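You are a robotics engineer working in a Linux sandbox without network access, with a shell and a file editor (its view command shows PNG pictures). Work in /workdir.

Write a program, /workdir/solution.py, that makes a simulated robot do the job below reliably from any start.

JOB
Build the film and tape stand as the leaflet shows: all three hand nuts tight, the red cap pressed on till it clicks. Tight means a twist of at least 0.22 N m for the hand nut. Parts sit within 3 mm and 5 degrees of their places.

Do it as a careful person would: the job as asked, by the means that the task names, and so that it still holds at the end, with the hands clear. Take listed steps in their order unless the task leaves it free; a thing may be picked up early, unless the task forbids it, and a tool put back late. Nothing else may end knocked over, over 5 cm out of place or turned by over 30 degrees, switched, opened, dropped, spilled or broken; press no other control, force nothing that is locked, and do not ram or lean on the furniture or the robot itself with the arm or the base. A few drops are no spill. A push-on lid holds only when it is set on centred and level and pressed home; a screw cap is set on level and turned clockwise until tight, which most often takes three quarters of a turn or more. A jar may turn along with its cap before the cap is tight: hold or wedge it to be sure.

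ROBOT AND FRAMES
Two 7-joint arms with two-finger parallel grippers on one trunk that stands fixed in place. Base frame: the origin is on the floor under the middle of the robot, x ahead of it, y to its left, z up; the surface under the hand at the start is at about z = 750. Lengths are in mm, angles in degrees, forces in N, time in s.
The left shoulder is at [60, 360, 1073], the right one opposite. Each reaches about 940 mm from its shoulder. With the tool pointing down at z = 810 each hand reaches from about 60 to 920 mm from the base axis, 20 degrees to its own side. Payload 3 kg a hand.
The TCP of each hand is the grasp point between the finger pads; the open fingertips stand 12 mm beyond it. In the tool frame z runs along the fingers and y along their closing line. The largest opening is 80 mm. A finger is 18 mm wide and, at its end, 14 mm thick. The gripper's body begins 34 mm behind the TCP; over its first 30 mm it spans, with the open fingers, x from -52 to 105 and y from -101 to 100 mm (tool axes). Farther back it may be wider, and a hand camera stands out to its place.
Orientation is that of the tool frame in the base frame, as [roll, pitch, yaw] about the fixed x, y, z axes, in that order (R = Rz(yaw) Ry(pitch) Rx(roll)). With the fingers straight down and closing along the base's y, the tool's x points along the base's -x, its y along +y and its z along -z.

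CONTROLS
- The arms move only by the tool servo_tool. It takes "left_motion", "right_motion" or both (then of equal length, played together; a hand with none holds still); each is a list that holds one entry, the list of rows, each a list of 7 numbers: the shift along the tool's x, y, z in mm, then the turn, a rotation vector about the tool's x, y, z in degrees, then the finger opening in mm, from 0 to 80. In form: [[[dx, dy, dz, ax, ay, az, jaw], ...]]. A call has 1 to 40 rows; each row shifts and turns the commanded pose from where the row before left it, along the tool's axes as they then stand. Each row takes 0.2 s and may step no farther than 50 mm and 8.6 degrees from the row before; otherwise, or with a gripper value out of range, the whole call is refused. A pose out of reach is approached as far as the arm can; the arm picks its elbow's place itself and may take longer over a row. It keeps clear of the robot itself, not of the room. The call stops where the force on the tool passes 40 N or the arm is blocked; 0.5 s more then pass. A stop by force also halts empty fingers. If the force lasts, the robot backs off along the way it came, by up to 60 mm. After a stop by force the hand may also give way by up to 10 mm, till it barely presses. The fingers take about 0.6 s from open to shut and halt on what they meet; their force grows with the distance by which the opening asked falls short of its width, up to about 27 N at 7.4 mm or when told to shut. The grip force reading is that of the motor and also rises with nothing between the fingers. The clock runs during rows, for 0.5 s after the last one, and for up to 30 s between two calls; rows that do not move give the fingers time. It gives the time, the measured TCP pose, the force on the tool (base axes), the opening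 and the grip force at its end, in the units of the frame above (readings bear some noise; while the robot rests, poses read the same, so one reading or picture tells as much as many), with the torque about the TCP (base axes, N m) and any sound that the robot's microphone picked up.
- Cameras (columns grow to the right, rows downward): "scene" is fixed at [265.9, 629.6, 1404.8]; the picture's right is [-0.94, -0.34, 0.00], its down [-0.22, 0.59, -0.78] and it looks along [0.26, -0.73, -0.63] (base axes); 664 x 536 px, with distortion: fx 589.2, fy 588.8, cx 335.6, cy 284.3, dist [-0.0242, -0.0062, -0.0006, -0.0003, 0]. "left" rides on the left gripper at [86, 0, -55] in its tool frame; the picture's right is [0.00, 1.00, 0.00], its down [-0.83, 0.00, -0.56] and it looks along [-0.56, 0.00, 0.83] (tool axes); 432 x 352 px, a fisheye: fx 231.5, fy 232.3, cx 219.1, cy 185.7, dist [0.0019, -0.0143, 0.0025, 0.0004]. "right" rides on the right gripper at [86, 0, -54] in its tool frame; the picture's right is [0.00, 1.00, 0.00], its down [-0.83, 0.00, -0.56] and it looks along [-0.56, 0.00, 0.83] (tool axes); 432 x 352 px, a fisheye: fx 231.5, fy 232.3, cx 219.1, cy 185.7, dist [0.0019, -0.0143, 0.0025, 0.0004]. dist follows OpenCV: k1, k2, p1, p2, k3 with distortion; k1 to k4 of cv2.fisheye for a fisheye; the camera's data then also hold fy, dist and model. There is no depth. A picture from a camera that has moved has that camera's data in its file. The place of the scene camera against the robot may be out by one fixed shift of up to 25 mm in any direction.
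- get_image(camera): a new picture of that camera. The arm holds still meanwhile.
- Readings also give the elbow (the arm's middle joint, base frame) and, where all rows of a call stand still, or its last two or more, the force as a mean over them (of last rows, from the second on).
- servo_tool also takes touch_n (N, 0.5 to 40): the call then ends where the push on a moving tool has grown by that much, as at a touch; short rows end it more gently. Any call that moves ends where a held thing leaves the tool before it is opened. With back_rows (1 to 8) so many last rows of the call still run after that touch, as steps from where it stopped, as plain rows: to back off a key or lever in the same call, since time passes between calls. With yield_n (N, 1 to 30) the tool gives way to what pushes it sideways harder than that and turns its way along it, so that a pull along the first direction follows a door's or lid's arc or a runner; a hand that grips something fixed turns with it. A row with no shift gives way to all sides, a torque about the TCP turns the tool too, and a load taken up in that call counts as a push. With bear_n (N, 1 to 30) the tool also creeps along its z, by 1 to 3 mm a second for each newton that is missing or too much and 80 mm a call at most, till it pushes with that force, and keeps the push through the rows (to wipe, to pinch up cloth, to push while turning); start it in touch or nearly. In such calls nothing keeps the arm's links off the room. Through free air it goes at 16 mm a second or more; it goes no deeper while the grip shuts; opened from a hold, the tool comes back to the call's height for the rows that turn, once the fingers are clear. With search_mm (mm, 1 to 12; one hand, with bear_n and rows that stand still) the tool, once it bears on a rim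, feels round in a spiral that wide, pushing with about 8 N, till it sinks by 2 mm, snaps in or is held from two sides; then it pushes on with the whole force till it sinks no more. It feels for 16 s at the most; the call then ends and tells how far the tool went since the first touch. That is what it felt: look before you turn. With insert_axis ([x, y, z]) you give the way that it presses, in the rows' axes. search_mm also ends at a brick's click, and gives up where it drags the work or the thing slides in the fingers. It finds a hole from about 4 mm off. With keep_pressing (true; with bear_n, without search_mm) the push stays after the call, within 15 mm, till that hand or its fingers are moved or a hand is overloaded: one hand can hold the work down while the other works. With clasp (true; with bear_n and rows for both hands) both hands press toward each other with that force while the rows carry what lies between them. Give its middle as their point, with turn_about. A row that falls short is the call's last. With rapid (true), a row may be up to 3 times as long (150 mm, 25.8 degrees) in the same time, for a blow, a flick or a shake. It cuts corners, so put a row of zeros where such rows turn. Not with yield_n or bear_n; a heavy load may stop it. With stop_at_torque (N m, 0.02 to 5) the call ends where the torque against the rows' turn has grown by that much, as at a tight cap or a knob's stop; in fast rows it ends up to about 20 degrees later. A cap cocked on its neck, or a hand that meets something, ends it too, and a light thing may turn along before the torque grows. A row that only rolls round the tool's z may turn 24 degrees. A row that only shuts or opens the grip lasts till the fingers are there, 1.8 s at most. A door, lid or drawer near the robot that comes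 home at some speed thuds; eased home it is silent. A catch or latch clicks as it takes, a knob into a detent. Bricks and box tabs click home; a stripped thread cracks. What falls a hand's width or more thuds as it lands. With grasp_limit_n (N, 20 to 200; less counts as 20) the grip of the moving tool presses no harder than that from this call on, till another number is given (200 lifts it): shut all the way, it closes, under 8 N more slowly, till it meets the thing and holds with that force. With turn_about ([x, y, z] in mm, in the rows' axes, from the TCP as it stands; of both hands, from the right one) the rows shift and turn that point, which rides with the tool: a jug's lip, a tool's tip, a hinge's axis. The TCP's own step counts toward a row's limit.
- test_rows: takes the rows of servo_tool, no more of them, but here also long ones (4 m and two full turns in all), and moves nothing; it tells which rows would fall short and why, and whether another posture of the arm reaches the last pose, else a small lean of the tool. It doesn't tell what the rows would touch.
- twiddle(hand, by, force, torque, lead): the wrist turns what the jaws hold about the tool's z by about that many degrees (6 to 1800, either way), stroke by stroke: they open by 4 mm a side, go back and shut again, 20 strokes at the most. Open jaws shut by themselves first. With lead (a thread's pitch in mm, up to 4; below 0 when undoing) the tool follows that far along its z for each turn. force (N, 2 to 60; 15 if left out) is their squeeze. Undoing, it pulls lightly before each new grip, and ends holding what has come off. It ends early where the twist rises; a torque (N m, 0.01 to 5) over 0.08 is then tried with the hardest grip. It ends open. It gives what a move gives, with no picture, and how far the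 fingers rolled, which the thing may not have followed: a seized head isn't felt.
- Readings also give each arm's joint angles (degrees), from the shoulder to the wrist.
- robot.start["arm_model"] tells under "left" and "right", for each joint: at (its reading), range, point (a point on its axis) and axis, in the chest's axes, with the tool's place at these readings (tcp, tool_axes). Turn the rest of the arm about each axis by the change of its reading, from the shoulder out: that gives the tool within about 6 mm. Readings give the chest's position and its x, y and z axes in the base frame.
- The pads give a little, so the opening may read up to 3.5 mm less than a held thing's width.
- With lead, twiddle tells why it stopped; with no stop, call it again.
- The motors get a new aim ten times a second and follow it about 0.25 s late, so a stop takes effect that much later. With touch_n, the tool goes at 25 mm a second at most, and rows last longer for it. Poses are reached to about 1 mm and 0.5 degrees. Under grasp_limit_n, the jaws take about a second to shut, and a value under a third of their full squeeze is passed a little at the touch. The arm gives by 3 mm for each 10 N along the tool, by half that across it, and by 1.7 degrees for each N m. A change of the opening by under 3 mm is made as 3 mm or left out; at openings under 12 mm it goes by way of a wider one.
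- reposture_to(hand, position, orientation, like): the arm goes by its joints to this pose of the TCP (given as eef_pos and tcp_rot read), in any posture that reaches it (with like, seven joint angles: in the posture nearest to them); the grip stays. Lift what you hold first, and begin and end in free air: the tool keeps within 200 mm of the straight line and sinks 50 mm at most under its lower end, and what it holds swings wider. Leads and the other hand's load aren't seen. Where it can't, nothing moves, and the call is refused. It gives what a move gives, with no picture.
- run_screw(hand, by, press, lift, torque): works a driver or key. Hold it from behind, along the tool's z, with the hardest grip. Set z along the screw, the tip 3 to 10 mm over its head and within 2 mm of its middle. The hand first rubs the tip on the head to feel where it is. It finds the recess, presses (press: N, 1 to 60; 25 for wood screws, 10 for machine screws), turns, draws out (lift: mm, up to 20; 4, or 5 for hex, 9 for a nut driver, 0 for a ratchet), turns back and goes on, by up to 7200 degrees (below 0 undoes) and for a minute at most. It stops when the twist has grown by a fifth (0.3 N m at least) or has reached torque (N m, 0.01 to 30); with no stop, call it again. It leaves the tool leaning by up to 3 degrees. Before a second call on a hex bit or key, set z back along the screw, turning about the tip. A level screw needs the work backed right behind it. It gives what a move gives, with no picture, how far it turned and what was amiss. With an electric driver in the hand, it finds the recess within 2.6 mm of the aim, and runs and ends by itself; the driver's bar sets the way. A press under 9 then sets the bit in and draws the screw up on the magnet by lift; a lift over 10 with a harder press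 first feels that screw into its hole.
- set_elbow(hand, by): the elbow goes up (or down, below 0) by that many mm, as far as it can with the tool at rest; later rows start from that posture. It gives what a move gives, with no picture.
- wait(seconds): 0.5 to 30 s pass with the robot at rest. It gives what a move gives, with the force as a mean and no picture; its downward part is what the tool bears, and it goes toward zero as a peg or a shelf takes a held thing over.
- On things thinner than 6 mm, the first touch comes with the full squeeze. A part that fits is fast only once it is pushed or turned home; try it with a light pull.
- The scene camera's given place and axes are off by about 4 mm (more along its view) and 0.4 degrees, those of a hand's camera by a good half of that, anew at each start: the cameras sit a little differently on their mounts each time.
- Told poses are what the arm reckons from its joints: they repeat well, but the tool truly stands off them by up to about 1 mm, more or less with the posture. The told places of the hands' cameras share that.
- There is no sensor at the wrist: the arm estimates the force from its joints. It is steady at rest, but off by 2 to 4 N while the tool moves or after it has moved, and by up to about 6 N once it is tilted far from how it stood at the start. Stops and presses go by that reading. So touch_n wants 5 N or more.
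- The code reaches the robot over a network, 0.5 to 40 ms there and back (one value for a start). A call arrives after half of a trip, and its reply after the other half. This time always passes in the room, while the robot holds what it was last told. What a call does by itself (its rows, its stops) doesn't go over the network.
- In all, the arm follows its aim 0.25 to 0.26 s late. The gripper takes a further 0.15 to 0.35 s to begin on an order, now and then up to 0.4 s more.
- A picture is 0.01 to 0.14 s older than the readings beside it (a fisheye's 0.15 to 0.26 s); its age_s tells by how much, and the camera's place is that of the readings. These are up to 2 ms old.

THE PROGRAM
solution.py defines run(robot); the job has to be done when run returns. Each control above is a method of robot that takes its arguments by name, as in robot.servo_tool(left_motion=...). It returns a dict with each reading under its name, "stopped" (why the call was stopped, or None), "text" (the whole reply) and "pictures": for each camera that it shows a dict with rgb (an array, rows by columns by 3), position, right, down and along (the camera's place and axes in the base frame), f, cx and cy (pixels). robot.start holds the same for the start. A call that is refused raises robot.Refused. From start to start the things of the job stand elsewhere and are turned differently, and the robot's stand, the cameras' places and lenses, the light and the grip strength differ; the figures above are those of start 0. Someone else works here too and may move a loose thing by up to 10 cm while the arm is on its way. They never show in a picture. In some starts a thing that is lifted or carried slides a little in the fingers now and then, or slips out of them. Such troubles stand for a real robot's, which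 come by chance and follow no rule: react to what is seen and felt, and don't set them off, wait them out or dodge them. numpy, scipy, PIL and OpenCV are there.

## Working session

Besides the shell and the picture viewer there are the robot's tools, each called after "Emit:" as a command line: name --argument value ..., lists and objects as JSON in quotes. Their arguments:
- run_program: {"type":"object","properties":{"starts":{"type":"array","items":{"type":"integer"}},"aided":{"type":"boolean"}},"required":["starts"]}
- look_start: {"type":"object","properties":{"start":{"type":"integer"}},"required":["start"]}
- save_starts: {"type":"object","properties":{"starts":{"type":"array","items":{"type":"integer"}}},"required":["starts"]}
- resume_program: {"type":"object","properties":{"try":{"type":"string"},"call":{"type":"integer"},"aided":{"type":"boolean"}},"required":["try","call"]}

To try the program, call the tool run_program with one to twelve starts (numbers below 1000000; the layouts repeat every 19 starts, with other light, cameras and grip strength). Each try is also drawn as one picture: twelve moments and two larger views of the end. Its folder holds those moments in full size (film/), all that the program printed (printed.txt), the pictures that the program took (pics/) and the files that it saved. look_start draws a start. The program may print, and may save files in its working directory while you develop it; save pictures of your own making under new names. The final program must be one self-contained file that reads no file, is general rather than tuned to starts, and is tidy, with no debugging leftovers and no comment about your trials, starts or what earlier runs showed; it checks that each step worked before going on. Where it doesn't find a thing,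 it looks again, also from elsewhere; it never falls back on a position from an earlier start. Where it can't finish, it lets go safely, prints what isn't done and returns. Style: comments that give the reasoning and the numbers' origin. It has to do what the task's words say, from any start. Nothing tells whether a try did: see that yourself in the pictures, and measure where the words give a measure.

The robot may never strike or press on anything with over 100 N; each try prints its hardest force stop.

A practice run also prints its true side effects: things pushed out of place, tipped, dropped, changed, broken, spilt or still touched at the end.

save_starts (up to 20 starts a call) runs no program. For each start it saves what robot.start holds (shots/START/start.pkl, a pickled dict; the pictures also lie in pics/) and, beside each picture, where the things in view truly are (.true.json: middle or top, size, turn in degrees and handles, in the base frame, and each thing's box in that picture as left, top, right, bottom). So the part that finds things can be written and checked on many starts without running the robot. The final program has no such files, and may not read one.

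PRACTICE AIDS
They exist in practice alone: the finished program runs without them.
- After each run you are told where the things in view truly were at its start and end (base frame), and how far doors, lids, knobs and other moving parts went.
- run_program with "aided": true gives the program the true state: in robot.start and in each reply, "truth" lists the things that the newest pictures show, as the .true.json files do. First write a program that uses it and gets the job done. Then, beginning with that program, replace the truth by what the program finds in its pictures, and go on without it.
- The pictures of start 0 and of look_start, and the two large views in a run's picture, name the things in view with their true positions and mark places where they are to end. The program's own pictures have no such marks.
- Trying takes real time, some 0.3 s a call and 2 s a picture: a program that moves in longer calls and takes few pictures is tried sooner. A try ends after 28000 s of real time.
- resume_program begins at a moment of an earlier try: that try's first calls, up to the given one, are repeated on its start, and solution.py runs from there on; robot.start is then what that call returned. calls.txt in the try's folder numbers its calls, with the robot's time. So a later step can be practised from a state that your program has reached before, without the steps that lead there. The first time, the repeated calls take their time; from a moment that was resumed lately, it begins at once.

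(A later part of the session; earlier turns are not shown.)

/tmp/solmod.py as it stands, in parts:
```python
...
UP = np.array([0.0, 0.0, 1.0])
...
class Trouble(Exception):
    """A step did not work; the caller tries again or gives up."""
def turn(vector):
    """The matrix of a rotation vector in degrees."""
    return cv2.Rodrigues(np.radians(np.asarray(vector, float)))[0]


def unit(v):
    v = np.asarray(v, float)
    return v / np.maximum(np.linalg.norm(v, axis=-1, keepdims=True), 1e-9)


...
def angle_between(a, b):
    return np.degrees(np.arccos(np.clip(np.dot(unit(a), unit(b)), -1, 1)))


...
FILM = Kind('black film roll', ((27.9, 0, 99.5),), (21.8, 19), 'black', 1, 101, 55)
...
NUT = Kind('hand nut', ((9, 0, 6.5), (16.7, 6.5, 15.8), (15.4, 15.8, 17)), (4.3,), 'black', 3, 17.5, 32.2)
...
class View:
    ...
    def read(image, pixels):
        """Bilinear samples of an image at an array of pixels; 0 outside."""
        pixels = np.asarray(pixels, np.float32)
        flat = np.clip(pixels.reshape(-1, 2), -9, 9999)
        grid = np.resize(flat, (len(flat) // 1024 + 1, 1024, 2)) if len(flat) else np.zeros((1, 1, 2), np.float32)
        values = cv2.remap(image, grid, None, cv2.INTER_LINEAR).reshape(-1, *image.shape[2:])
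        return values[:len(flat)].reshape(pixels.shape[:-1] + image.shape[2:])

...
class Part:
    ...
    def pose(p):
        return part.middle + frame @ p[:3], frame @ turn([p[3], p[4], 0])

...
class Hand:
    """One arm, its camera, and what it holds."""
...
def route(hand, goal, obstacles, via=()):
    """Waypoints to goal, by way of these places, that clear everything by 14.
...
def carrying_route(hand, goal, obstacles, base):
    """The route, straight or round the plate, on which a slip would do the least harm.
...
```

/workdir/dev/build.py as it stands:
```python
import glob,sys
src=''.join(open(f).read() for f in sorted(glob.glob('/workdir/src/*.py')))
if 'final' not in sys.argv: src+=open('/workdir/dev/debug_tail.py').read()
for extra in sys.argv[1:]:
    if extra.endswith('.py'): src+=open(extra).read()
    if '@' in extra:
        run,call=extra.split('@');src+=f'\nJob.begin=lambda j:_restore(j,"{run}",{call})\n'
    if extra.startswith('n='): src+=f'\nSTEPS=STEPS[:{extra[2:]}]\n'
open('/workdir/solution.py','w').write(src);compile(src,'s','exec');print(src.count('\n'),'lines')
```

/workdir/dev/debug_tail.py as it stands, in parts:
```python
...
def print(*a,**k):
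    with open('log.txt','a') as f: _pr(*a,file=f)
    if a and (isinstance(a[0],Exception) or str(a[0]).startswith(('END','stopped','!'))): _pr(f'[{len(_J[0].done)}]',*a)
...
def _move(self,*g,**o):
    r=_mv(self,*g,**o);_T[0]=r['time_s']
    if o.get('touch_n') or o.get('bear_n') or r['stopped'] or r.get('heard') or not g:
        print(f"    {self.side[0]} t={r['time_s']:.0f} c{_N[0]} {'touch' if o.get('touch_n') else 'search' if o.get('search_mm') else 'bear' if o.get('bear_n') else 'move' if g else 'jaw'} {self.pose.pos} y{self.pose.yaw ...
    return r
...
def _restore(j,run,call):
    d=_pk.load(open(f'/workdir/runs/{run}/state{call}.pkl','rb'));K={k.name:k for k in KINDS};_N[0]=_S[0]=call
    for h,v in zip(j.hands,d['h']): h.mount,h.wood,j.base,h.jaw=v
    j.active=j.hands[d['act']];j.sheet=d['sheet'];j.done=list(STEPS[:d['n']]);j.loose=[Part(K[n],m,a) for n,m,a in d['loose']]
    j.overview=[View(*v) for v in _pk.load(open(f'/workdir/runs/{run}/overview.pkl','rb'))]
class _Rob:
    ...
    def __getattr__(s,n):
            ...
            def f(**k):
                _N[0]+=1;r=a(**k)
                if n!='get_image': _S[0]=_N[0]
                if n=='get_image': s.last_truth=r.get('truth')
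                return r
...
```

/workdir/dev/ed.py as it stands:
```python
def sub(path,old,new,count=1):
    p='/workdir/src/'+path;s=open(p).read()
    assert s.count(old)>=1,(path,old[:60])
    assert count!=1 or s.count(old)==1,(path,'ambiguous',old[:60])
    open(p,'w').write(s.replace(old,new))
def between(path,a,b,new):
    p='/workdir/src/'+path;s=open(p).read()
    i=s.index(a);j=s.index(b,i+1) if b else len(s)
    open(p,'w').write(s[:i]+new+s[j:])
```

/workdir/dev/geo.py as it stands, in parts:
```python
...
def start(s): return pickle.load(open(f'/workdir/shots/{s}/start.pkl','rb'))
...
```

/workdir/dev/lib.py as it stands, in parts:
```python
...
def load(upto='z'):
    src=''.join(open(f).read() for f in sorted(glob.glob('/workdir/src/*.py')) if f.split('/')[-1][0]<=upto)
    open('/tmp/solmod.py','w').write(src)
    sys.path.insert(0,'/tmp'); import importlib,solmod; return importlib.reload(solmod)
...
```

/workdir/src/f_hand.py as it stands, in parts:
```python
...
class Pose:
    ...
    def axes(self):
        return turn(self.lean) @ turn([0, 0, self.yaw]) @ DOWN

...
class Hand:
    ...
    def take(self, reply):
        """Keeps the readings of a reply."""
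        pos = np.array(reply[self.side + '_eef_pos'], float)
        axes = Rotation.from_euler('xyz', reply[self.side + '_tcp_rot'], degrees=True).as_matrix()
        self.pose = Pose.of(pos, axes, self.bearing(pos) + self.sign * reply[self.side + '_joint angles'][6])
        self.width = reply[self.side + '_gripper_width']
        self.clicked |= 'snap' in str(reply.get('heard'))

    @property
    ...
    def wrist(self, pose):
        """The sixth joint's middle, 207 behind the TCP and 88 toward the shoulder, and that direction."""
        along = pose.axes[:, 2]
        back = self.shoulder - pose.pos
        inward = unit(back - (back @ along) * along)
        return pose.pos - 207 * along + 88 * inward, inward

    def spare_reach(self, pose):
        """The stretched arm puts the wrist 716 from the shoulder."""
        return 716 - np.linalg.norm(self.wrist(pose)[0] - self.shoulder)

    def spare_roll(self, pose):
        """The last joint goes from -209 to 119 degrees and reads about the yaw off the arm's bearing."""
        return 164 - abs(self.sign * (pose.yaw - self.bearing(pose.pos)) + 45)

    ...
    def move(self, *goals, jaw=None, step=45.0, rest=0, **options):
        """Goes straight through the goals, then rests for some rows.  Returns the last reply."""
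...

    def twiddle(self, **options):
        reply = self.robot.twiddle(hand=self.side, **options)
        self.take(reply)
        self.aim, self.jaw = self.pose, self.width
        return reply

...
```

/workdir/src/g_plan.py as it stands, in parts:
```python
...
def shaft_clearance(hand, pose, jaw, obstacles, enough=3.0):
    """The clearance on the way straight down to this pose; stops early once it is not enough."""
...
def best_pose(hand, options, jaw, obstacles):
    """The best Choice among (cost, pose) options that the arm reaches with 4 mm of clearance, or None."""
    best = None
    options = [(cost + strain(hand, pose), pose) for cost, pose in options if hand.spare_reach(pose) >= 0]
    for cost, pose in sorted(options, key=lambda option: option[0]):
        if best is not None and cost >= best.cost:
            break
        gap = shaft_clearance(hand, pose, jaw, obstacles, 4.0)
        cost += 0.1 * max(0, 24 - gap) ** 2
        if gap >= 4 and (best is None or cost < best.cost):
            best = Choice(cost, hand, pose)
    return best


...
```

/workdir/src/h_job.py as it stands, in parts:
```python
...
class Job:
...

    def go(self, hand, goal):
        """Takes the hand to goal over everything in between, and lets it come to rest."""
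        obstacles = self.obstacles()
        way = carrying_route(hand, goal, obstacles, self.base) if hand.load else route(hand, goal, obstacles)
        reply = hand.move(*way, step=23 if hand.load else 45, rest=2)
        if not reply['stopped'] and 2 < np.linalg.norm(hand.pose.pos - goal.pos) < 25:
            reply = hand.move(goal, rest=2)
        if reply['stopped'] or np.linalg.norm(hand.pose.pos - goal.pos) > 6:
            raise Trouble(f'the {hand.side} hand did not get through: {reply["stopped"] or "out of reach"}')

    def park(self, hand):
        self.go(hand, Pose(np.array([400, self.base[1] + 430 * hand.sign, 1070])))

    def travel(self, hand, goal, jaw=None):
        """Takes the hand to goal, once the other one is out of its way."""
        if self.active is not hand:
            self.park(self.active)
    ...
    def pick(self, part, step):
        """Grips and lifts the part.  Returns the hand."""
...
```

```bash
cd /workdir && cat /tmp/x4.py; cat dev/rv.py dev/plan.py dev/ed.py dev/py dev/lg dev/show.py; ls runs | tail -12; cat runs/034_start13/log.txt | cut -c1-200 | head -70
```

```text
def build(self):
    self.begin()
    rng=np.random.default_rng(int(abs(self.hands[0].robot.start['left_eef_pos'][0]*10)))
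    sets=[(HUB,HUB,SEAT),(FILM,NUT),(GUIDE,SPACER),(CAP,CAP,RED_ROLL),(DISC,CONE),(PAD,CONE,CLEAR_ROLL)]
    kinds=list(dict.fromkeys(s[rng.integers(len(s))] for s in sets))
    spots=[(-150,-200),(-150,-60),(-150,80),(-150,220),(-45,60),(0,-60),(20,60),(10,125),(-50,-150)]
    rng.shuffle(spots)
    for kind,spot in zip(kinds,spots):
        try:
            part=min((p for p in self.loose if p.kind is kind),key=lambda p:np.linalg.norm(p.middle-self.base[:3]))
            h=self.pick(part,None);obs=self.obstacles()
            for k in range(200):
                yaw=h.bearing(self.base[:3])+rng.uniform(-60,60);lean=rng.uniform(0,70 if spot[0]<-100 else 25)*heading(rng.uniform(0,360))
                p=Pose(on_base(self.base,[*spot,0]),yaw,lean);p=p.at(p.pos+(p.pos-p.to_world(h.load).middle)*[1,1,0])
                p=p.raised(TABLE_Z+rng.uniform(40,90)+k-p.to_world(h.load).bottom)
                if clearance(h,p,80,obs,h.load)>12 and h.spare_reach(p)>10: break
            self.travel(h,p);print('! drop',kind.name,spot,round(h.held.bottom),round(h.held.tilt));h.let_go(p.pos[2]+60,opening(kind))
        except Trouble as t: print(t);self.active.let_go(1000,80)
    _save(self);n=len(_LOG)
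    for h in sorted(self.hands,key=lambda h:h is not self.active): self.side_views(h,FIRST_VIEWS+MORE_VIEWS)
    T={}
    for d in _LOG[n:]:
        for t in d['truth'] or ():
            if t['name'] in [k.name for k in kinds]: T[(t['name'],*t['centre'])]=t
    print('!',[(k,t.get('tilt')) for k,t in T.items() if t.get('tilt') or abs(k[1]-self.base[0]+100)<130 and abs(k[2]-self.base[1])<230])
    _pk.dump(dict(n=n,kinds=[k.name for k in kinds],T=list(T.values()),state=_S[0],loose=[(p.kind.name,p.middle,p.axis) for p in self.loose],base=self.base,sheet=self.sheet),open('drops.pkl','wb'))
Job.build=build
import sys,pickle,cv2,numpy as np
sys.path.insert(0,'/workdir/dev')
from lib import *
from sheet import sheet
S=load();K={k.name:k for k in S.KINDS}
def log(run): return pickle.load(open(f'/workdir/runs/{run}/views.pkl','rb'))
def V(d): return S.View(d['pic'],d['pos'],d['R'],d['jaw'],d['mount'],d['wood'])
def held(d,load=None):
    n,m,a=load or d['load'];return S.Part(K[n],d['pos']+d['R']@m,d['R']@a)
def px(v,p): return v.project(p.middle+S.part_outline(v,p.kind,p.middle,p.frame)[0]@p.frame.T)
def crop(v,p,parts=(),h=55,k=4,gain=1):
    im=draw(v,[u for q in parts for u in px(v,q)],k=k,box=(v.project(p.middle),h))
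    return (255*(im/255.)**(1/gain)).astype(np.uint8)
from rv import *
from solmod import *
np.set_printoptions(precision=1,suppress=True,linewidth=200)
class R:
    start={s+k:v for s,g in(('left',1),('right',-1)) for k,v in (('_eef_pos',[400,430*g,1070]),('_tcp_rot',[180,0,180]),('_joint angles',[0]*7),('_gripper_width',80))}
def job(run,call=39):
    j=Job(R);d=pickle.load(open(f'/workdir/runs/{run}/state{call}.pkl','rb'))
    j.base=d['h'][1][2];j.active=j.hands[d['act']];j.sheet=d['sheet'];j.done=list(STEPS[:d['n']]);j.loose=[Part(K[n],m,a) for n,m,a in d['loose']]
    j.overview=[View(*v) for v in pickle.load(open(f'/workdir/runs/{run}/overview.pkl','rb'))]
    return j
def sub(path,old,new,count=1):
    p='/workdir/src/'+path;s=open(p).read()
    assert s.count(old)>=1,(path,old[:60])
    assert count!=1 or s.count(old)==1,(path,'ambiguous',old[:60])
    open(p,'w').write(s.replace(old,new))
def between(path,a,b,new):
    p='/workdir/src/'+path;s=open(p).read()
    i=s.index(a);j=s.index(b,i+1) if b else len(s)
    open(p,'w').write(s[:i]+new+s[j:])
#!/bin/bash
OMP_NUM_THREADS=1 PYTHONPATH=/workdir/dev:$PYTHONPATH exec python3 "$@"
#!/bin/bash
sed -e 's/ose now lies on the row.*/ T/' -e 's/d from two sides.*/ TWO/' -e 's/ng left the tool.*/ LEFT/' /workdir/runs/$1/log.txt | cut -c1-${W:-150} | awk -v a="^STEP ${2:-0} " -v b="^STEP ${3:-99} " 'BEGIN{p=(a=="^STEP 0 ")} $0~a{p=1} $0~b{p=0} p'
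import sys,pickle,cv2,numpy as np
sys.path.insert(0,'/workdir/dev')
from sheet import sheet
run=sys.argv[1];L=pickle.load(open(f'/workdir/runs/{run}/views.pkl','rb'))
idx=[int(x) for x in sys.argv[2].split(',')]
crop=len(sys.argv)>3
ims=[]
for i in idx:
    im=L[i]['pic']['rgb'][...,::-1].copy()
    if crop: im=im[110:330,110:330].copy()
    k=float(sys.argv[3]) if crop else 1.2
    im=cv2.resize(im,None,fx=k,fy=k,interpolation=cv2.INTER_CUBIC)[::-1,::-1].copy()
    cv2.putText(im,f'v{i}',(5,18),0,0.6,(0,255,255),2);ims.append(im)
sheet(ims,cols=3,k=1,flip=False)
031_start66
031_start67
031_start75
032_start60
033_start61
034_start12
034_start13
034_start14
034_start15
034_start16
034_start17
034_start5
BEGIN [573.8 -89.1 765.8   0.2] [array([ 0.8, -0.7, -1.9,  0.2,  0.1,  0.1]), array([ 1.9,  1.3, -6.3,  0.2, -0.1,  0. ])] [807.1 -89.    0.1  27.3] 16 c 40
  grip v19 left tape hub m=[536.2 171.3 782.3] ax=[ 0. -0.] r=1.09 tcp=[536.2 171.3 809.8] yaw=-4 lean=[ 0. -0.] spare=288
    l t=76 c45 touch [536.1 171.1 809.1] y-4 F[-1.8 -1.7  0. ] w43.9 g0.0  
    l t=77 c46 jaw [536.1 171.1 809.1] y-4 F[-1.7 -1.7  0. ] w21.1 g41.0  
  load v20 foot=[-0.1 -0.6 52.5] ax=[-0.2  0.1] r=0.96
! drop tape hub (20, 60) 843 16
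    l t=87 c50 jaw [586.7 -27.4 906.5] y16 F[-2.3 -2.8  0.3] w43.9 g0.1  
  grip v21 right black film roll m=[ 729.9 -494.6  804.7] ax=[0. 0.] r=1.18 tcp=[ 729.9 -494.6  855.9] yaw=1 lean=[-0.  0.] spare=121
    r t=100 c56 touch [ 730.  -495.   856.5] y1 F[0.7 0.5 0.3] w77.0 g0.0  
    r t=101 c57 jaw [ 730.  -495.   856.5] y1 F[0.7 0.5 0.4] w54.6 g41.1  
  load v22 foot=[  0.1   0.7 100.8] ax=[ 0.  -0.2] r=0.99
the right hand did not get through: out of reach
    r t=115 c62 jaw [485.1 101.5 901.6] y2 F[-0.9 -0.5  1.9] w79.6 g0.0  
  grip v24 right brass spacer m=[ 713.7 -207.7  760.5] ax=[-0. -0.] r=1.22 tcp=[ 713.7 -207.7  767. ] yaw=47 lean=[ 0. -0.] spare=124
    r t=128 c69 touch [ 713.9 -207.   768.3] y47 F[0.6 1.3 1. ] w41.6 g0.1 ose now lies on the row's line, as far along as the tool got 
    r t=130 c70 jaw [ 713.8 -207.   768.2] y47 F[0.5 1.3 0.7] w19.0 g40.8  
  load v25 foot=[ 0.4 -0.2 13.7] ax=[ 0.2 -0.3] r=1.26
! drop brass spacer (-50, -150) 798 22
    r t=140 c74 jaw [ 522.3 -240.1  814.3] y16 F[0.7 0.9 0.8] w41.1 g0.1  
  grip v26 right pin cap m=[ 701.1 -248.4  763.2] ax=[-0. -0.] r=1.20 tcp=[ 701.1 -248.4  770.7] yaw=12 lean=[ 0. -0.] spare=145
    r t=148 c79 touch [ 701.3 -248.1  770.6] y12 F[ 0.8  1.2 -0.5] w38.2 g0.0  
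    r t=149 c80 jaw [ 701.3 -248.5  770.6] y12 F[ 0.9  1.6 -0.4] w16.9 g40.8  
  load v27 foot=[ 0.1  0.2 15.3] ax=[-0.1  0.2] r=0.82
! drop pin cap (-150, -60) 820 9
    r t=160 c84 jaw [ 423.3 -149.3  836.2] y32 F[0.1 1.7 0.6] w39.0 g0.0  
  grip v28 right film cone m=[ 697.8 -132.6  771.9] ax=[-0.  0.] r=1.15 tcp=[ 697.8 -132.6  787.4] yaw=22 lean=[ 0. -0.] spare=122
    r t=168 c89 touch [ 697.7 -132.7  787.1] y22 F[0.9 1.9 2.6] w42.1 g0.4  
    r t=170 c90 jaw [ 698.  -132.6  787.1] y22 F[1.  2.2 2.9] w19.8 g40.7  
  load v29 foot=[ 0.1  0.1 31.6] ax=[-0.1  0. ] r=0.92
! drop film cone (0, -60) 848 4
    r t=177 c94 jaw [ 573.6 -148.   881.3] y-25 F[1.6 1.5 0.1] w41.9 g0.1  
  grip v30 right brake pad m=[ 739.3 -313.2  758.9] ax=[0. 0.] r=1.26 tcp=[ 739.3 -313.2  767.9] yaw=70 lean=[-0.  0.] spare=115
    r t=186 c99 touch [ 740.3 -313.2  768.1] y70 F[1.5 0.1 3.3] w68.9 g0.0  
    r t=188 c100 jaw [ 739.1 -313.6  768.2] y69 F[-0.3  0.4  5.7] w39.3 g12.3  
  load v31 foot=[-0.6 -1.4 13. ] ax=[-0.2 -0. ] r=0.71
! drop brake pad (10, 125) 857 8
    r t=198 c104 jaw [583.1  38.6 873. ] y1 F[0.6 1.6 0.4] w69.4 g0.1  
! [(('tape hub', 600.0, -30.0, 792.0), 0), (('brake pad', 617.0, 43.0, 770.0), 180), (('black film roll', 352.0, 403.0, 778.0), 90), (('film cone', 585.0, -163.0, 782.0), 0), (('brass spacer', 567.0, 
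END t 251.4 calls 138 pics 48 cpu 15
```

```bash
cd /workdir && cat runs/034_start17/log.txt | cut -c1-200 | head -60; ls runs/034_start17; head -5 runs/034_start17/calls.txt; tail -30 runs/034_start17/calls.txt | cut -c1-250
```

```text
BEGIN [ 522.2 -139.   765.9   -0.1] [array([-2. , -0.8, -2.8,  0.1,  0. , -0. ]), array([ 2. , -1.3, -1.8,  0.2, -0.1, -0. ])] [ 756.2 -141.1   -0.1   27.1] 16 c 40
  grip v19 right film seat m=[ 632.6 -444.2  766.7] ax=[-0. -0.] r=1.07 tcp=[ 632.6 -444.2  775.2] yaw=47 lean=[ 0. -0.] spare=217
    r t=73 c44 touch [ 632.5 -444.4  775. ] y46 F[ 1.  -1.8  2.4] w58.1 g0.0  
    r t=75 c45 jaw [ 632.5 -444.4  775. ] y46 F[ 1.  -1.7  2.5] w35.3 g34.7  
  load v20 foot=[-0.3  0.3 18.7] ax=[0.2 0.1] r=0.93
! drop film seat (-150, -200) 821 30
    r t=84 c49 jaw [ 368.6 -337.3  850.6] y59 F[-0.6 -1.2 -0.6] w58.1 g0.1  
the right hand did not get through: out of reach
    r t=90 c52 jaw [ 511.4 -473.6  910.5] y57 F[-0.7  1.1  1.2] w80.2 g0.0  
the right hand did not get through: out of reach
    r t=92 c55 jaw [ 509.1 -471.9  925.4] y57 F[-0.1 -1.1  0.5] w80.2 g0.1  
the right hand did not get through: out of reach
    r t=96 c58 jaw [ 512.3 -461.9  944.4] y56 F[ 0.4 -0.4  1.1] w79.4 g0.0  
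the right hand did not get through: out of reach
    r t=100 c61 jaw [ 514.5 -459.1  945.8] y57 F[-0.4 -0.9  0.8] w80.2 g0.1  
the right hand did not get through: out of reach
    r t=104 c64 jaw [ 517.9 -459.3  956. ] y58 F[-1.   0.3  2.2] w80.2 g0.0  
stopped, as the right hand did not get through: out of reach; not done:
  the brake pad on the film post
  the tape hub on the fragile post
  the tape hub on the clear post
  the film seat on the film post
  the red tape roll on the fragile post
  the clear tape roll on the clear post
  the black film roll on the film post
  the cover disc on the clear post
  the cover disc on the fragile post
  the film guide on the pin post
  the film cone on the film post
  the pin cap on the pin post
  the brass spacer on the film post
  the hand nut on the fragile post
  the hand nut on the clear post
  the hand nut on the film post
END t 105.7 calls 66 pics 21 cpu 9
calls.txt
film
film.png
log.txt
overview.pkl
pics
printed.txt
solution.py
state65.pkl
views.pkl
1 1.4 s servo_tool
2 3.1 s servo_tool
3 3.1 s get_image
4 7.7 s servo_tool
5 7.7 s get_image
37 57.7 s servo_tool
38 57.7 s get_image
39 59.6 s servo_tool
40 59.6 s get_image
41 69.4 s servo_tool
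42 69.4 s get_image
43 70.8 s servo_tool
44 73.3 s servo_tool
45 74.9 s servo_tool
46 76.6 s servo_tool
47 76.7 s get_image
48 82.2 s servo_tool
49 83.7 s servo_tool
50 85.6 s servo_tool
51 88.4 s servo_tool
52 89.6 s servo_tool
53 90.3 s servo_tool
54 91.3 s servo_tool
55 92.4 s servo_tool
56 93.3 s servo_tool
57 95.0 s servo_tool
58 96.5 s servo_tool
59 97.2 s servo_tool
60 99.0 s servo_tool
61 100.5 s servo_tool
62 101.2 s servo_tool
63 102.8 s servo_tool
64 104.3 s servo_tool
65 105.0 s servo_tool
66 105.7 s servo_tool
```

```bash
cd /workdir && cat > /tmp/x5.py <<'E'
def build(self):
    _restore(self,'034_start17',65)
    h=self.hands[1];r=h.robot.start
    print('!',{k:r[k] for k in r if k.startswith('right')})
    part=[p for p in self.loose if p.kind in (FILM,NUT)]
    print('!',[(p.kind.name,p.middle) for p in part])
    mv=Hand.move
    def m(s,*g,**o):
        print('! goals',[(p.pos.round(),round(p.yaw),p.lean.round()[:2]) for p in g])
        r=mv(s,*g,**o);print('!',r['text'][:1500]);return r
    Hand.move=m
    try: self.pick(min((p for p in self.loose if p.kind is FILM),key=lambda p:np.linalg.norm(p.middle-self.base[:3])),None)
    except Trouble as t: print(t)
Job.build=build
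E
python3 dev/build.py /tmp/x5.py
```

```text
1730 lines
```

Emit:
resume_program --try "034_start17" --call 50 --aided true

```text
start 17: the program ran to its end; ended at 89 s after 1 calls; force stops 0; side effects: none; picture: runs/035_start17/film.png
truly, at the start (base frame, mm): tape hub middle [427.0, 93.0, 781.0], turned 177.0 degrees; clear tape roll middle [668.0, 228.0, 780.0], turned -90.0 degrees; cover disc middle [513.0, -385.0, 765.0], turned -90.0 degrees; tape hub middle [451.0, 267.0, 782.0], turned 116.0 degrees; red tape roll middle [668.0, 96.0, 780.0], turned -90.0 degrees; cover disc middle [507.0, -544.0, 765.0], turned 114.0 degrees; brake pad middle [809.0, -477.0, 754.0], turned 26.0 degrees; film seat middle [633.0, -445.0, 766.0], turned -90.0 degrees; black film roll middle [611.0, -567.0, 806.0], turned -4.0 degrees; film cone middle [623.0, -358.0, 772.0], turned -90.0 degrees; brass spacer middle [622.0, -165.0, 763.0], turned 71.0 degrees; film guide middle [713.0, -440.0, 806.0], turned -90.0 degrees; pin cap middle [724.0, -123.0, 764.0], turned -110.0 degrees; hand nut middle [708.0, -171.0, 764.0], turned -141.0 degrees; hand nut middle [662.0, -230.0, 764.0], turned -69.0 degrees; hand nut middle [671.0, -22.0, 764.0], turned 178.0 degrees
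truly, at the end (base frame, mm): tape hub middle [427.0, 93.0, 781.0], turned 177.0 degrees; clear tape roll middle [668.0, 228.0, 780.0], turned -90.0 degrees; cover disc middle [513.0, -385.0, 765.0], turned -90.0 degrees; tape hub middle [451.0, 267.0, 782.0], turned 116.0 degrees; red tape roll middle [668.0, 96.0, 780.0], turned -90.0 degrees; cover disc middle [507.0, -544.0, 765.0], turned 114.0 degrees; brake pad middle [809.0, -477.0, 754.0], turned 26.0 degrees; film seat middle [383.0, -344.0, 760.0], turned -76.0 degrees; black film roll middle [611.0, -567.0, 806.0], turned -4.0 degrees; film cone middle [623.0, -358.0, 772.0], turned -90.0 degrees; brass spacer middle [622.0, -165.0, 763.0], turned 71.0 degrees; film guide middle [713.0, -440.0, 806.0], turned -90.0 degrees; pin cap middle [724.0, -123.0, 764.0], turned -110.0 degrees; hand nut middle [708.0, -171.0, 764.0], turned -141.0 degrees; hand nut middle [662.0, -230.0, 764.0], turned -69.0 degrees; hand nut middle [671.0, -22.0, 764.0], turned 178.0 degrees
[0] ! {'right_eef_pos': [368.3, -337.7, 910.5], 'right_tcp_rot': [-150.8, 5.3, -119.5], 'right_force': [0.4, -1.4, 1.2], 'right_wrist_torque': [0.25, -0.06, 0.08], 'right_gripper_width': 58.1, 'right_gripper_force': 0.0, 'right_joint angles': [-44.5, -25.6, 42.7, 164.3, -129.9, -9.8, 72.6], 'right_elbow': [41.0, -262.9, 1383.9], "right joints allow a turn about the tool's z of": [50.0, -320.0]}
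[0] ! [('black film roll', array([ 611.2, -567.9,  803.9])), ('hand nut', array([669.1, -22.6, 765.3])), ('hand nut', array([ 660.5, -230.1,  765.1])), ('hand nut', array([ 706. , -171.4,  765.2]))]
[0] ! goals [(array([ 368., -338.,  910.]), 59, array([-10., -28.])), (array([ 399., -366.,  910.]), 59, array([ -9., -24.])), (array([ 429., -395.,  910.]), 58, array([ -8., -21.])), (array([ 459., -424.,  910.]), 58, array([ -7., -18.])), (array([ 489., -452.,  910.]), 57, array([ -6., -14.])), (array([ 520., -481.,  910.]), 57, array([ -4., -11.])), (array([ 550., -510.,  910.]), 56, array([-3., -7.])), (array([ 580., -538.,  910.]), 56, array([-2., -4.])), (array([ 611., -567.,  910.]), 56, array([-1., -1.])), (array([ 611., -567.,  894.]), 56, array([-1., -1.]))]
[0] ! time_s: 88.5
left_eef_pos: [399.1, 287.5, 1069.5]
left_tcp_rot: [180.0, 0.0, -179.9]
left_force: [-0.2, 0.4, 0.5]
left_wrist_torque: [-0.08, -0.03, 0.01]
left_gripper_width: 80.2
left_gripper_force: 0.1
left_joint angles: [11.0, -36.5, 1.0, 153.3, 0.6, 63.2, 11.6]
left_elbow: [-58.8, 382.1, 1376.1]
right_eef_pos: [510.8, -473.7, 910.1]
right_tcp_rot: [-167.2, 2.5, -123.0]
right_force: [-0.5, 0.3, 1.8]
right_wrist_torque: [0.08, -0.13, 0.01]
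right_gripper_width: 77.1
right_gripper_force: 0.0
right_joint angles: [-163.5, -21.3, 143.4, 118.4, -158.8, -32.8, 89.8]
right_elbow: [242.9, -357.1, 1344.1]
right hand out of reach, approached as far as the arm can: row 6 (row 6: joint 1, 6 at its end (1 is at the shoulder); short by 11.0 mm and 1.0 degrees)
right joints allow a turn about the tool's z of: [30.0, -300.0]
chest position: [0.0, -0.0, 1072.8]
chest axes: [[1.0, 0.0, 0.0], [0.0, 1.0, 0.0001], [0.0, -0.0001, 1.0]]
[0] the right hand did not get through: out of reach
[0] END t 88.5 calls 66 pics 0 cpu 1
```

```bash
cd /workdir && python3 - <<'E'
import pickle,glob
f=sorted(glob.glob('shots/*/start.pkl'))[0]
d=pickle.load(open(f,'rb'))
import pprint
m=d['arm_model']
print(m.keys() if hasattr(m,'keys') else m)
pprint.pprint(m['right'],width=200)
E
cat > /tmp/e1.py <<'E'
from ed import *
sub('f_hand.py','''    def spare_roll(self, pose):''','''    def cramped(self, pose):
        """Whether the elbow would be nearly shut or the wrist nearly straight: there the posture flips.

        Upper arm and forearm are 327 and 393 long, and the forearm's axis runs 12 degrees steeper.
        """
        span = self.wrist(pose)[0] - self.shoulder
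        length = np.clip(np.linalg.norm(span), 100, 716)
        dip = 12 + np.degrees(np.arccos((length ** 2 + 393 ** 2 - 327 ** 2) / (2 * length * 393)))
        across = unit(np.cross(UP, span))
        forearm = turn(dip * across) @ unit(span)
        bend = angle_between(forearm, pose.axes[:, 2])
        return length < 240 or bend < 15 or np.cross(forearm, pose.axes[:, 2]) @ across < 0

    def spare_roll(self, pose):''')
sub('g_plan.py',"for cost, pose in options if hand.spare_reach(pose) >= 0]","for cost, pose in options if hand.spare_reach(pose) >= 0]")
sub('g_plan.py','''        gap = shaft_clearance(hand, pose, jaw, obstacles, 4.0)
''','''        gap = 0 if hand.cramped(pose) else shaft_clearance(hand, pose, jaw, obstacles, 4.0)
''')
E
dev/py /tmp/e1.py; cat dev/planall.py; cat dev/lib.py | head -40
```

```text
dict_keys(['left', 'right'])
{'at': [6.13, -19.34, 6.09, 148.26, 2.52, 50.87, 10.2],
 'axis': [[0.0, 0.0, 1.0], [-0.1067, 0.9943, 0.0], [-0.3292, -0.0353, 0.9436], [-0.2056, 0.978, -0.0351], [0.7648, 0.1382, -0.6293], [-0.1786, 0.9839, -0.001], [0.0026, -0.0005, -1.0]],
 'point': [[60.0, -360.0, 0.0], [60.0, -360.0, 0.0], [-44.0, -371.2, 298.2], [32.0, -354.2, 325.3], [376.1, -288.2, 147.8], [376.1, -288.2, 147.8], [462.9, -272.6, 41.0]],
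 'range': [[-164.0, 164.0], [-99.0, 99.0], [-164.0, 164.0], [6.0, 174.0], [-164.0, 164.0], [-33.0, 179.0], [-209.0, 119.0]],
 'slides': [False, False, False, False, False, False, False],
 'tcp': [463.2, -272.6, -59.0],
 'tool_axes': [[-1.0, -0.0016, -0.0026], [-0.0016, 1.0, -0.0005], [0.0026, -0.0005, -1.0]]}
from plan import *
import json,time,glob
def layout(s):
    T={}
    for f in glob.glob(f'/workdir/shots/{s}/pics/*.true.json'):
        j=json.load(open(f));j=j if isinstance(j,list) else j.get('things',j)
        for t in j: T[(t['name'],*t['centre'])]=t
    J=Job(R);g=[t for t in T.values() if t['name']=='film guide'][0]['centre'];b=np.array([g[0]-190,g[1]+300,766,0.])
    J.base=b;J.sheet=np.array([b[0]+233,b[1],0,28.]);J.loose=[Part(K[t['name']],np.array(t['centre'],float)) for t in T.values()];return J
out=[]
def note(c,kind,tag=''):
    if c.cost>14 or tag: out.append(f"{tag}{kind.name.split()[-1]}:{c.hand.side[0]}({c.cost:.0f},y{c.pose.yaw:.0f},p{np.linalg.norm(c.pose.lean):.0f},s{c.hand.spare_reach(c.pose):.0f})")
def pick(j,part,step):
    for _ in range(5):
        c=j.choose_hand(part,step)
        if c: break
        j.make_way(part)
    note(c,part.kind,'' if step else 'CLEAR ');h=c.hand;j.active=h;h.aim=h.pose=j.source=c.pose;h.load=c.pose.to_tool(part);j.loose.remove(part);return h
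def travel(j,h,g,jaw=None): h.aim=h.pose=g
def move(h,*g,**o):
    if g: h.aim=h.pose=g[-1]
def drag(j,p,t,s): out.append(f'DRAG {s.round()} cost{t.cost:.0f} y{t.pose.yaw:.0f} p{np.linalg.norm(t.pose.lean):.0f}');p.middle=p.middle+s
Job.drag=drag
Job.pick=pick;Job.travel=travel;Hand.move=move;Hand.measure_load=lambda h:None;Job.plain=lambda j,s,r:True
_sd=Job.set_down
def sd(j,h,away=False):
    _sd(j,h,away);p=j.loose[-1];p.middle=p.middle+3*UP;out.append(f'down{(p.middle-j.base[:3])[:2].round()}')
Job.set_down=sd
if __name__=='__main__':
  for s in map(int,sys.argv[1:]) if sys.argv[1:] else range(19):
    J=layout(s);out.clear();t0=time.time()
    try:
        for step in STEPS:
            h=J.fetch(step);c=J.choose_place(h,h.load,step)
            if c.cost>14: note(c,step[0],'place ')
            h.aim=c.pose;h.load=None;J.done.append(step)
    except Trouble as t: out.append('FAIL '+str(t))
    print(s,f'{time.time()-t0:.0f}s',' '.join(out))
import glob,pickle,numpy as np,cv2,sys,types
def load(upto='z'):
    src=''.join(open(f).read() for f in sorted(glob.glob('/workdir/src/*.py')) if f.split('/')[-1][0]<=upto)
    open('/tmp/solmod.py','w').write(src)
    sys.path.insert(0,'/tmp'); import importlib,solmod; return importlib.reload(solmod)
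STARTS=[19,21,22,24,26,27,32,37]
def data(s): return pickle.load(open(f'/workdir/runs/013_start{s}/data.pkl','rb'))
def draw(view,pts=(),k=3,box=None,color=(0,255,0)):
    im=cv2.resize(view.picture['rgb'][...,::-1],None,fx=k,fy=k,interpolation=cv2.INTER_CUBIC)
    for u in pts:
        cv2.circle(im,(int((u[0]+.5)*k*16-8),int((u[1]+.5)*k*16-8)),16,color,-1,cv2.LINE_AA,4)
    if box is not None:
        c,h=box; im=cv2.getRectSubPix(im,(int(2*h*k),int(2*h*k)),(float((c[0]+.5)*k),float((c[1]+.5)*k)))
    return im
def prepared(S,s,cache={}):
    D=data(s);out={}
    for side in('left','right'):
        vs=[v for v in D['views'] if v['side']==side]
        for v in vs: v['V']=S.View(v['pic'],v['pos'],v['R'],v['jaw'],np.zeros(6),np.array([.15,.3,0]))
        cal=[v['V'] for v in vs if v['tag']=='cal']
        b0=S.rough_base(cal);b,m,q=S.calibrate(cal,b0);w=S.wood_tint(cal,b)
        for v in vs: v['V'].set_mount(m);v['V'].set_wood(w)
        out[side]=dict(b0=b0,b=b,m=m,q=q,w=w,nb=sum(S.rough_base([c]) is not None for c in cal))
    D['cal']=out;return D
```

```bash
cd /workdir && (dev/py dev/planall.py 0 1 2 3 4 5 6 7 8 9 > /tmp/pa1.txt 2>&1 & dev/py dev/planall.py 10 11 12 13 14 15 16 17 18 > /tmp/pa2.txt 2>&1; wait); cut -c1-330 /tmp/pa1.txt /tmp/pa2.txt; python3 dev/build.py
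```

```text
0 15s pad:r(87,y51,p20,s61) down[-209.    0.] disc:r(47,y84,p8,s339) down[-191.    0.] nut:r(17,y162,p0,s117)
1 17s seat:r(64,y34,p20,s26) down[-212.    0.] spacer:r(43,y206,p0,s54) nut:l(15,y-142,p0,s47)
2 11s cap:r(32,y-41,p0,s17) spacer:r(19,y-34,p0,s54) nut:l(57,y-16,p8,s14) down[-202.    0.]
3 12s pad:r(52,y7,p14,s22) down[-209.    0.] spacer:r(26,y179,p0,s131) nut:r(35,y158,p0,s84) nut:r(36,y152,p0,s62)
4 2s pad:r(60,y131,p14,s227) down[-209.    0.] pad:r(48,y117,p8,s368) down[-209.    0.] pad:r(48,y117,p8,s368) down[-209.    0.] pad:r(48,y117,p8,s368) down[-209.    0.] FAIL no good grip on the brake pad
5 11s disc:r(46,y84,p8,s339) down[-191.    0.]
6 17s disc:r(44,y19,p8,s311) down[-231.    0.] cap:l(68,y-181,p20,s133) down[-194.    0.]
7 23s CLEAR guide:r(-3,y-3,p0,s48) down[-196. -280.] DRAG [-22. -28.   0.] cost10 y-97 p20 pad:r(54,y28,p14,s14) down[-209.    0.] nut:l(55,y-3,p14,s22) down[-202.    0.] nut:l(89,y-32,p8,s23) down[-202.    0.]
8 19s CLEAR guide:r(-3,y4,p0,s51) down[-196. -280.] DRAG [ -8. -50.   0.] cost26 y174 p26 CLEAR roll:r(-8,y4,p0,s104) down[-213. -160.] pad:r(82,y181,p32,s5) down[-209.    0.] cap:r(69,y170,p8,s22) down[-194.    0.] spacer:r(15,y145,p0,s66) nut:r(67,y-8,p14,s15) down[-202.    0.]
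9 16s disc:r(41,y32,p8,s310) down[-231.    0.] disc:r(49,y90,p8,s339) down[-231.    0.] nut:r(63,y174,p14,s171) down[-202.    0.]
10 9s disc:r(40,y-41,p8,s307) down[-231.    0.] disc:r(46,y96,p8,s334) down[-231.  200.] disc:r(52,y109,p8,s378) down[-231.    0.] disc:r(51,y98,p8,s375) down[-231.    0.] disc:r(51,y98,p8,s375) down[-231.    0.] disc:r(51,y98,p8,s375) down[-231.    0.] FAIL no good grip on the cover disc
11 9s hub:r(19,y21,p0,s3) disc:r(41,y28,p8,s315) down[-231.    0.] disc:r(44,y107,p8,s329) down[-231.  200.] disc:r(52,y109,p8,s378) down[-231.    0.] disc:r(51,y98,p8,s375) down[-231.    0.] disc:r(51,y98,p8,s375) down[-231.    0.] disc:r(51,y98,p8,s375) down[-231.    0.] FAIL no good grip on the cover disc
12 14s cap:r(52,y-37,p14,s120) down[-194.    0.] spacer:l(76,y-10,p14,s24) down[-195.    0.] nut:r(17,y130,p0,s121) nut:r(36,y-19,p0,s38)
13 11s seat:r(29,y9,p0,s39) cap:r(32,y118,p0,s147) spacer:r(15,y132,p0,s127)
14 8s disc:r(40,y1,p8,s303) down[-231.    0.] disc:r(44,y-52,p8,s320) down[-231.  200.] disc:r(50,y-8,p8,s381) down[-231.    0.] disc:r(50,y14,p8,s374) down[-231.    0.] disc:r(50,y14,p8,s374) down[-231.    0.] disc:r(50,y14,p8,s374) down[-231.    0.] FAIL no good grip on the cover disc
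15 13s pad:r(97,y67,p20,s21) down[-209.    0.] spacer:r(23,y-3,p0,s66) nut:l(17,y-199,p0,s103)
16 13s pad:r(63,y34,p14,s9) down[-209.    0.] nut:r(21,y2,p0,s34)
17 15s disc:r(46,y84,p8,s339) down[-191.    0.] cap:r(80,y22,p8,s117) down[-194.   40.] spacer:r(41,y201,p0,s200)
18 9s CLEAR roll:r(-5,y-4,p0,s97) down[-213.  -80.] disc:r(41,y112,p8,s324) down[-231.    0.] disc:r(44,y128,p8,s320) down[-231.  200.] disc:r(52,y109,p8,s378) down[-231.    0.] disc:r(51,y98,p8,s375) down[-231.    0.] disc:r(51,y98,p8,s375) down[-231.    0.] disc:r(51,y98,p8,s375) down[-231.    0.] FAIL no good grip on the cove
1729 lines
```

```bash
cd /workdir && cat > /tmp/e1.py <<'E'
from ed import *
between('f_hand.py','    def cramped(self, pose):','    def spare_roll','''    def cramped(self, pose):
        """Whether the elbow would be nearly shut, or the wrist so straight that a lean could flip it.

        Upper arm and forearm are 327 and 393 long, and the forearm's axis runs 12 degrees steeper.
        """
        span = self.wrist(pose)[0] - self.shoulder
        length, across = np.clip(np.linalg.norm(span), 100, 716), unit(np.cross(UP, span))
        dip = 12 + np.degrees(np.arccos((length ** 2 + 393 ** 2 - 327 ** 2) / (2 * length * 393)))
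        forearm, along = turn(dip * across) @ unit(span), pose.axes[:, 2]
        bend = np.degrees(np.arctan2(np.cross(forearm, along) @ across, forearm @ along))
        return length < 240 or bend < min(15, 2 * np.linalg.norm(pose.lean) - 20)

''')
E
dev/py /tmp/e1.py; (dev/py dev/planall.py 0 1 2 3 4 5 6 7 8 9 > /tmp/pa1.txt 2>&1 & dev/py dev/planall.py 10 11 12 13 14 15 16 17 18 > /tmp/pa2.txt 2>&1; wait); cut -c1-330 /tmp/pa1.txt /tmp/pa2.txt
cat > /tmp/x5.py <<'E'
def build(self):
    _restore(self,'034_start17',65)
    h=self.hands[1];r=h.robot.start
    r=h.robot.test_rows(right_motion=[[[0,0,-150,0,0,0,80]]]);print('!',r['text'][:600])
    r=h.robot.reposture_to(hand='right',position=[450,-470,1070],orientation=[180,0,180],like=[0,-20,0,148,0,50,0]);print('!',r['text'][:1500])
    for k in range(3): h.robot.wait(seconds=0.5)
Job.build=build
E
python3 dev/build.py /tmp/x5.py
```

```text
0 13s pad:r(87,y51,p20,s61) down[-209.    0.] nut:r(17,y162,p0,s117)
1 16s seat:r(64,y34,p20,s26) down[-212.    0.] spacer:r(43,y206,p0,s54) nut:l(15,y-142,p0,s47)
2 12s cap:r(32,y-41,p0,s17) spacer:r(19,y-34,p0,s54) nut:l(57,y-16,p8,s14) down[-202.    0.]
3 11s pad:r(52,y7,p14,s22) down[-209.   40.] spacer:r(26,y179,p0,s131) nut:r(35,y158,p0,s84) nut:r(36,y152,p0,s62)
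4 18s pad:r(60,y131,p14,s227) down[-209.    0.] cap:r(21,y-1,p0,s106) nut:l(25,y-23,p0,s47) nut:l(15,y5,p0,s8) nut:r(57,y180,p14,s145) down[-202.    0.]
5 10s 
6 15s cap:l(68,y-181,p20,s133) down[-194.    0.]
7 23s CLEAR guide:r(-3,y-3,p0,s48) down[-196. -280.] DRAG [-22. -28.   0.] cost10 y-97 p20 pad:r(54,y28,p14,s14) down[-209.    0.] nut:l(55,y-3,p14,s22) down[-202.    0.] nut:l(89,y-32,p8,s23) down[-202.    0.]
8 19s CLEAR guide:r(-3,y4,p0,s51) down[-196. -280.] DRAG [ -8. -50.   0.] cost26 y174 p26 CLEAR roll:r(-8,y4,p0,s104) down[-213. -160.] pad:r(82,y181,p32,s5) down[-209.    0.] cap:r(69,y170,p8,s22) down[-194.    0.] spacer:r(15,y145,p0,s66) nut:r(67,y-8,p14,s15) down[-202.    0.]
9 14s nut:r(63,y174,p14,s171) down[-202.    0.]
10 12s nut:l(15,y18,p0,s33)
11 18s spacer:r(39,y174,p0,s127) nut:l(61,y-177,p20,s108) down[-202.    0.]
12 13s cap:r(52,y-37,p14,s120) down[-194.    0.] spacer:r(73,y6,p8,s24) down[-195.    0.] nut:r(36,y-19,p0,s38)
13 11s seat:r(29,y9,p0,s39) cap:r(32,y118,p0,s147) spacer:r(15,y132,p0,s127)
14 13s spacer:l(35,y-172,p0,s146)
15 12s pad:r(97,y67,p20,s21) down[-209.    0.] spacer:r(23,y-3,p0,s66) nut:l(17,y-199,p0,s103)
16 12s pad:r(63,y34,p14,s9) down[-209.    0.] nut:r(21,y2,p0,s34)
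17 15s cap:r(79,y22,p8,s117) down[-194.    0.] spacer:r(41,y201,p0,s200)
18 19s CLEAR roll:r(-5,y-4,p0,s97) down[-213.  -80.] cap:r(20,y-3,p0,s56) spacer:r(73,y180,p20,s93) down[-195.    0.] nut:r(39,y136,p0,s192)
1735 lines
```

Emit:
resume_program --try "034_start17" --call 51 --aided true

```text
start 17: the program ran to its end; ended at 97 s after 5 calls; force stops 0; side effects: none; picture: runs/036_start17/film.png
truly, at the start (base frame, mm): tape hub middle [427.0, 93.0, 781.0], turned 177.0 degrees; clear tape roll middle [668.0, 228.0, 780.0], turned -90.0 degrees; cover disc middle [513.0, -385.0, 765.0], turned -90.0 degrees; tape hub middle [451.0, 267.0, 782.0], turned 116.0 degrees; red tape roll middle [668.0, 96.0, 780.0], turned -90.0 degrees; cover disc middle [507.0, -544.0, 765.0], turned 114.0 degrees; brake pad middle [809.0, -477.0, 754.0], turned 26.0 degrees; film seat middle [633.0, -445.0, 766.0], turned -90.0 degrees; black film roll middle [611.0, -567.0, 806.0], turned -4.0 degrees; film cone middle [623.0, -358.0, 772.0], turned -90.0 degrees; brass spacer middle [622.0, -165.0, 763.0], turned 71.0 degrees; film guide middle [713.0, -440.0, 806.0], turned -90.0 degrees; pin cap middle [724.0, -123.0, 764.0], turned -110.0 degrees; hand nut middle [708.0, -171.0, 764.0], turned -141.0 degrees; hand nut middle [662.0, -230.0, 764.0], turned -69.0 degrees; hand nut middle [671.0, -22.0, 764.0], turned 178.0 degrees
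truly, at the end (base frame, mm): tape hub middle [427.0, 93.0, 781.0], turned 177.0 degrees; clear tape roll middle [668.0, 228.0, 780.0], turned -90.0 degrees; cover disc middle [513.0, -385.0, 765.0], turned -90.0 degrees; tape hub middle [451.0, 267.0, 782.0], turned 116.0 degrees; red tape roll middle [668.0, 96.0, 780.0], turned -90.0 degrees; cover disc middle [507.0, -544.0, 765.0], turned 114.0 degrees; brake pad middle [809.0, -477.0, 754.0], turned 26.0 degrees; film seat middle [383.0, -344.0, 760.0], turned -76.0 degrees; black film roll middle [611.0, -567.0, 806.0], turned -4.0 degrees; film cone middle [623.0, -358.0, 772.0], turned -90.0 degrees; brass spacer middle [622.0, -165.0, 763.0], turned 71.0 degrees; film guide middle [713.0, -440.0, 806.0], turned -90.0 degrees; pin cap middle [724.0, -123.0, 764.0], turned -110.0 degrees; hand nut middle [708.0, -171.0, 764.0], turned -141.0 degrees; hand nut middle [662.0, -230.0, 764.0], turned -69.0 degrees; hand nut middle [671.0, -22.0, 764.0], turned 178.0 degrees
[0] ! right hand would fall short: row 1 (row 1: joint 1, 5, 6 at its end (1 is at the shoulder); short by 141.0 mm and 0.0 degrees; another posture of the arm reaches the last pose)
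[0] ! time_s: 93.7
left_eef_pos: [399.0, 287.7, 1069.5]
left_tcp_rot: [180.0, 0.0, -179.9]
left_force: [0.5, 1.1, 0.1]
left_wrist_torque: [-0.03, -0.05, -0.13]
left_gripper_width: 80.2
left_gripper_force: 0.1
left_joint angles: [11.0, -36.5, 1.0, 153.3, 0.6, 63.2, 11.6]
left_elbow: [-59.0, 382.0, 1376.2]
right_eef_pos: [449.8, -469.7, 1070.1]
right_tcp_rot: [-179.9, 0.2, 179.9]
right_force: [2.6, -0.7, 2.8]
right_wrist_torque: [0.19, 0.18, -0.01]
right_gripper_width: 77.1
right_gripper_force: 0.0
right_joint angles: [-6.6, -25.2, -8.5, 144.5, -4.2, 60.3, -12.2]
right_elbow: [-2.1, -364.8, 1394.0]
chest position: [0.0, 0.1, 1072.8]
chest axes: [[1.0, 0.0, 0.0], [0.0, 1.0, 0.0], [0.0, 0.0, 1.0]]
[0] END t 0 calls 70 pics 0 cpu 0
```

```bash
cd /workdir && cat > /tmp/e1.py <<'E'
from ed import *
sub('f_hand.py','''        self.width = reply[self.side + '_gripper_width']
''','''        self.width = reply[self.side + '_gripper_width']
        self.wound = abs(reply[self.side + '_joint angles'][4]) > 90    # the forearm has rolled over
''')
sub('f_hand.py','''    def twiddle(self, **options):''','''    def unwind(self):
        """Takes the arm by its joints up to its usual posture: elbow up, forearm unrolled."""
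        self.take(self.robot.reposture_to(hand=self.side, position=[450.0, float(self.pose.pos[1]), 1070.0],
                                          orientation=[180.0, 0.0, 180.0], like=[0, -20, 0, 148, 0, 50, 0]))
        self.aim = self.pose

    def twiddle(self, **options):''')
between('h_job.py','    def go(self, hand, goal):','    def park','''    def go(self, hand, goal):
        """Takes the hand to goal over everything in between, and lets it come to rest."""
        obstacles = self.obstacles()
        for _ in range(2):
            way = carrying_route(hand, goal, obstacles, self.base) if hand.load else route(hand, goal, obstacles)
            reply = hand.move(*way, step=23 if hand.load else 45, rest=2)
            if not reply['stopped'] and 2 < np.linalg.norm(hand.pose.pos - goal.pos) < 25:
                reply = hand.move(goal, rest=2)
            if not reply['stopped'] and np.linalg.norm(hand.pose.pos - goal.pos) < 6:
                return
            if reply['stopped'] or not hand.wound:
                break
            hand.unwind()
        raise Trouble(f'the {hand.side} hand did not get through: {reply["stopped"] or "out of reach"}')

''')
E
dev/py /tmp/e1.py
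python3 - <<'E'
p='/workdir/dev/debug_tail.py';s=open(p).read()
s=s.replace("""    if o.get('touch_n') or o.get('bear_n') or r['stopped']""","""    q=r[self.side+'_joint angles']
    if abs(q[4])>60 or 'out of reach' in r['text']: print('    JOINTS',q,[l[:170] for l in r['text'].split('\\n') if 'reach' in l])
    if o.get('touch_n') or o.get('bear_n') or r['stopped']""")
s=s.replace("""                if n=='get_image': s.last_truth""","""                if n=='reposture_to': print('! reposture',r['stopped'])
                if n=='servo_tool' and r['stopped'] and 'touch_n' not in k and 'bear_n' not in k or n=='servo_tool' and '40 N' in r['text']: print('! STOP c',_N[0],r['stopped'][:150])
                if n=='get_image': s.last_truth""")
open(p,'w').write(s)
E
python3 dev/build.py
```

```text
1744 lines
```

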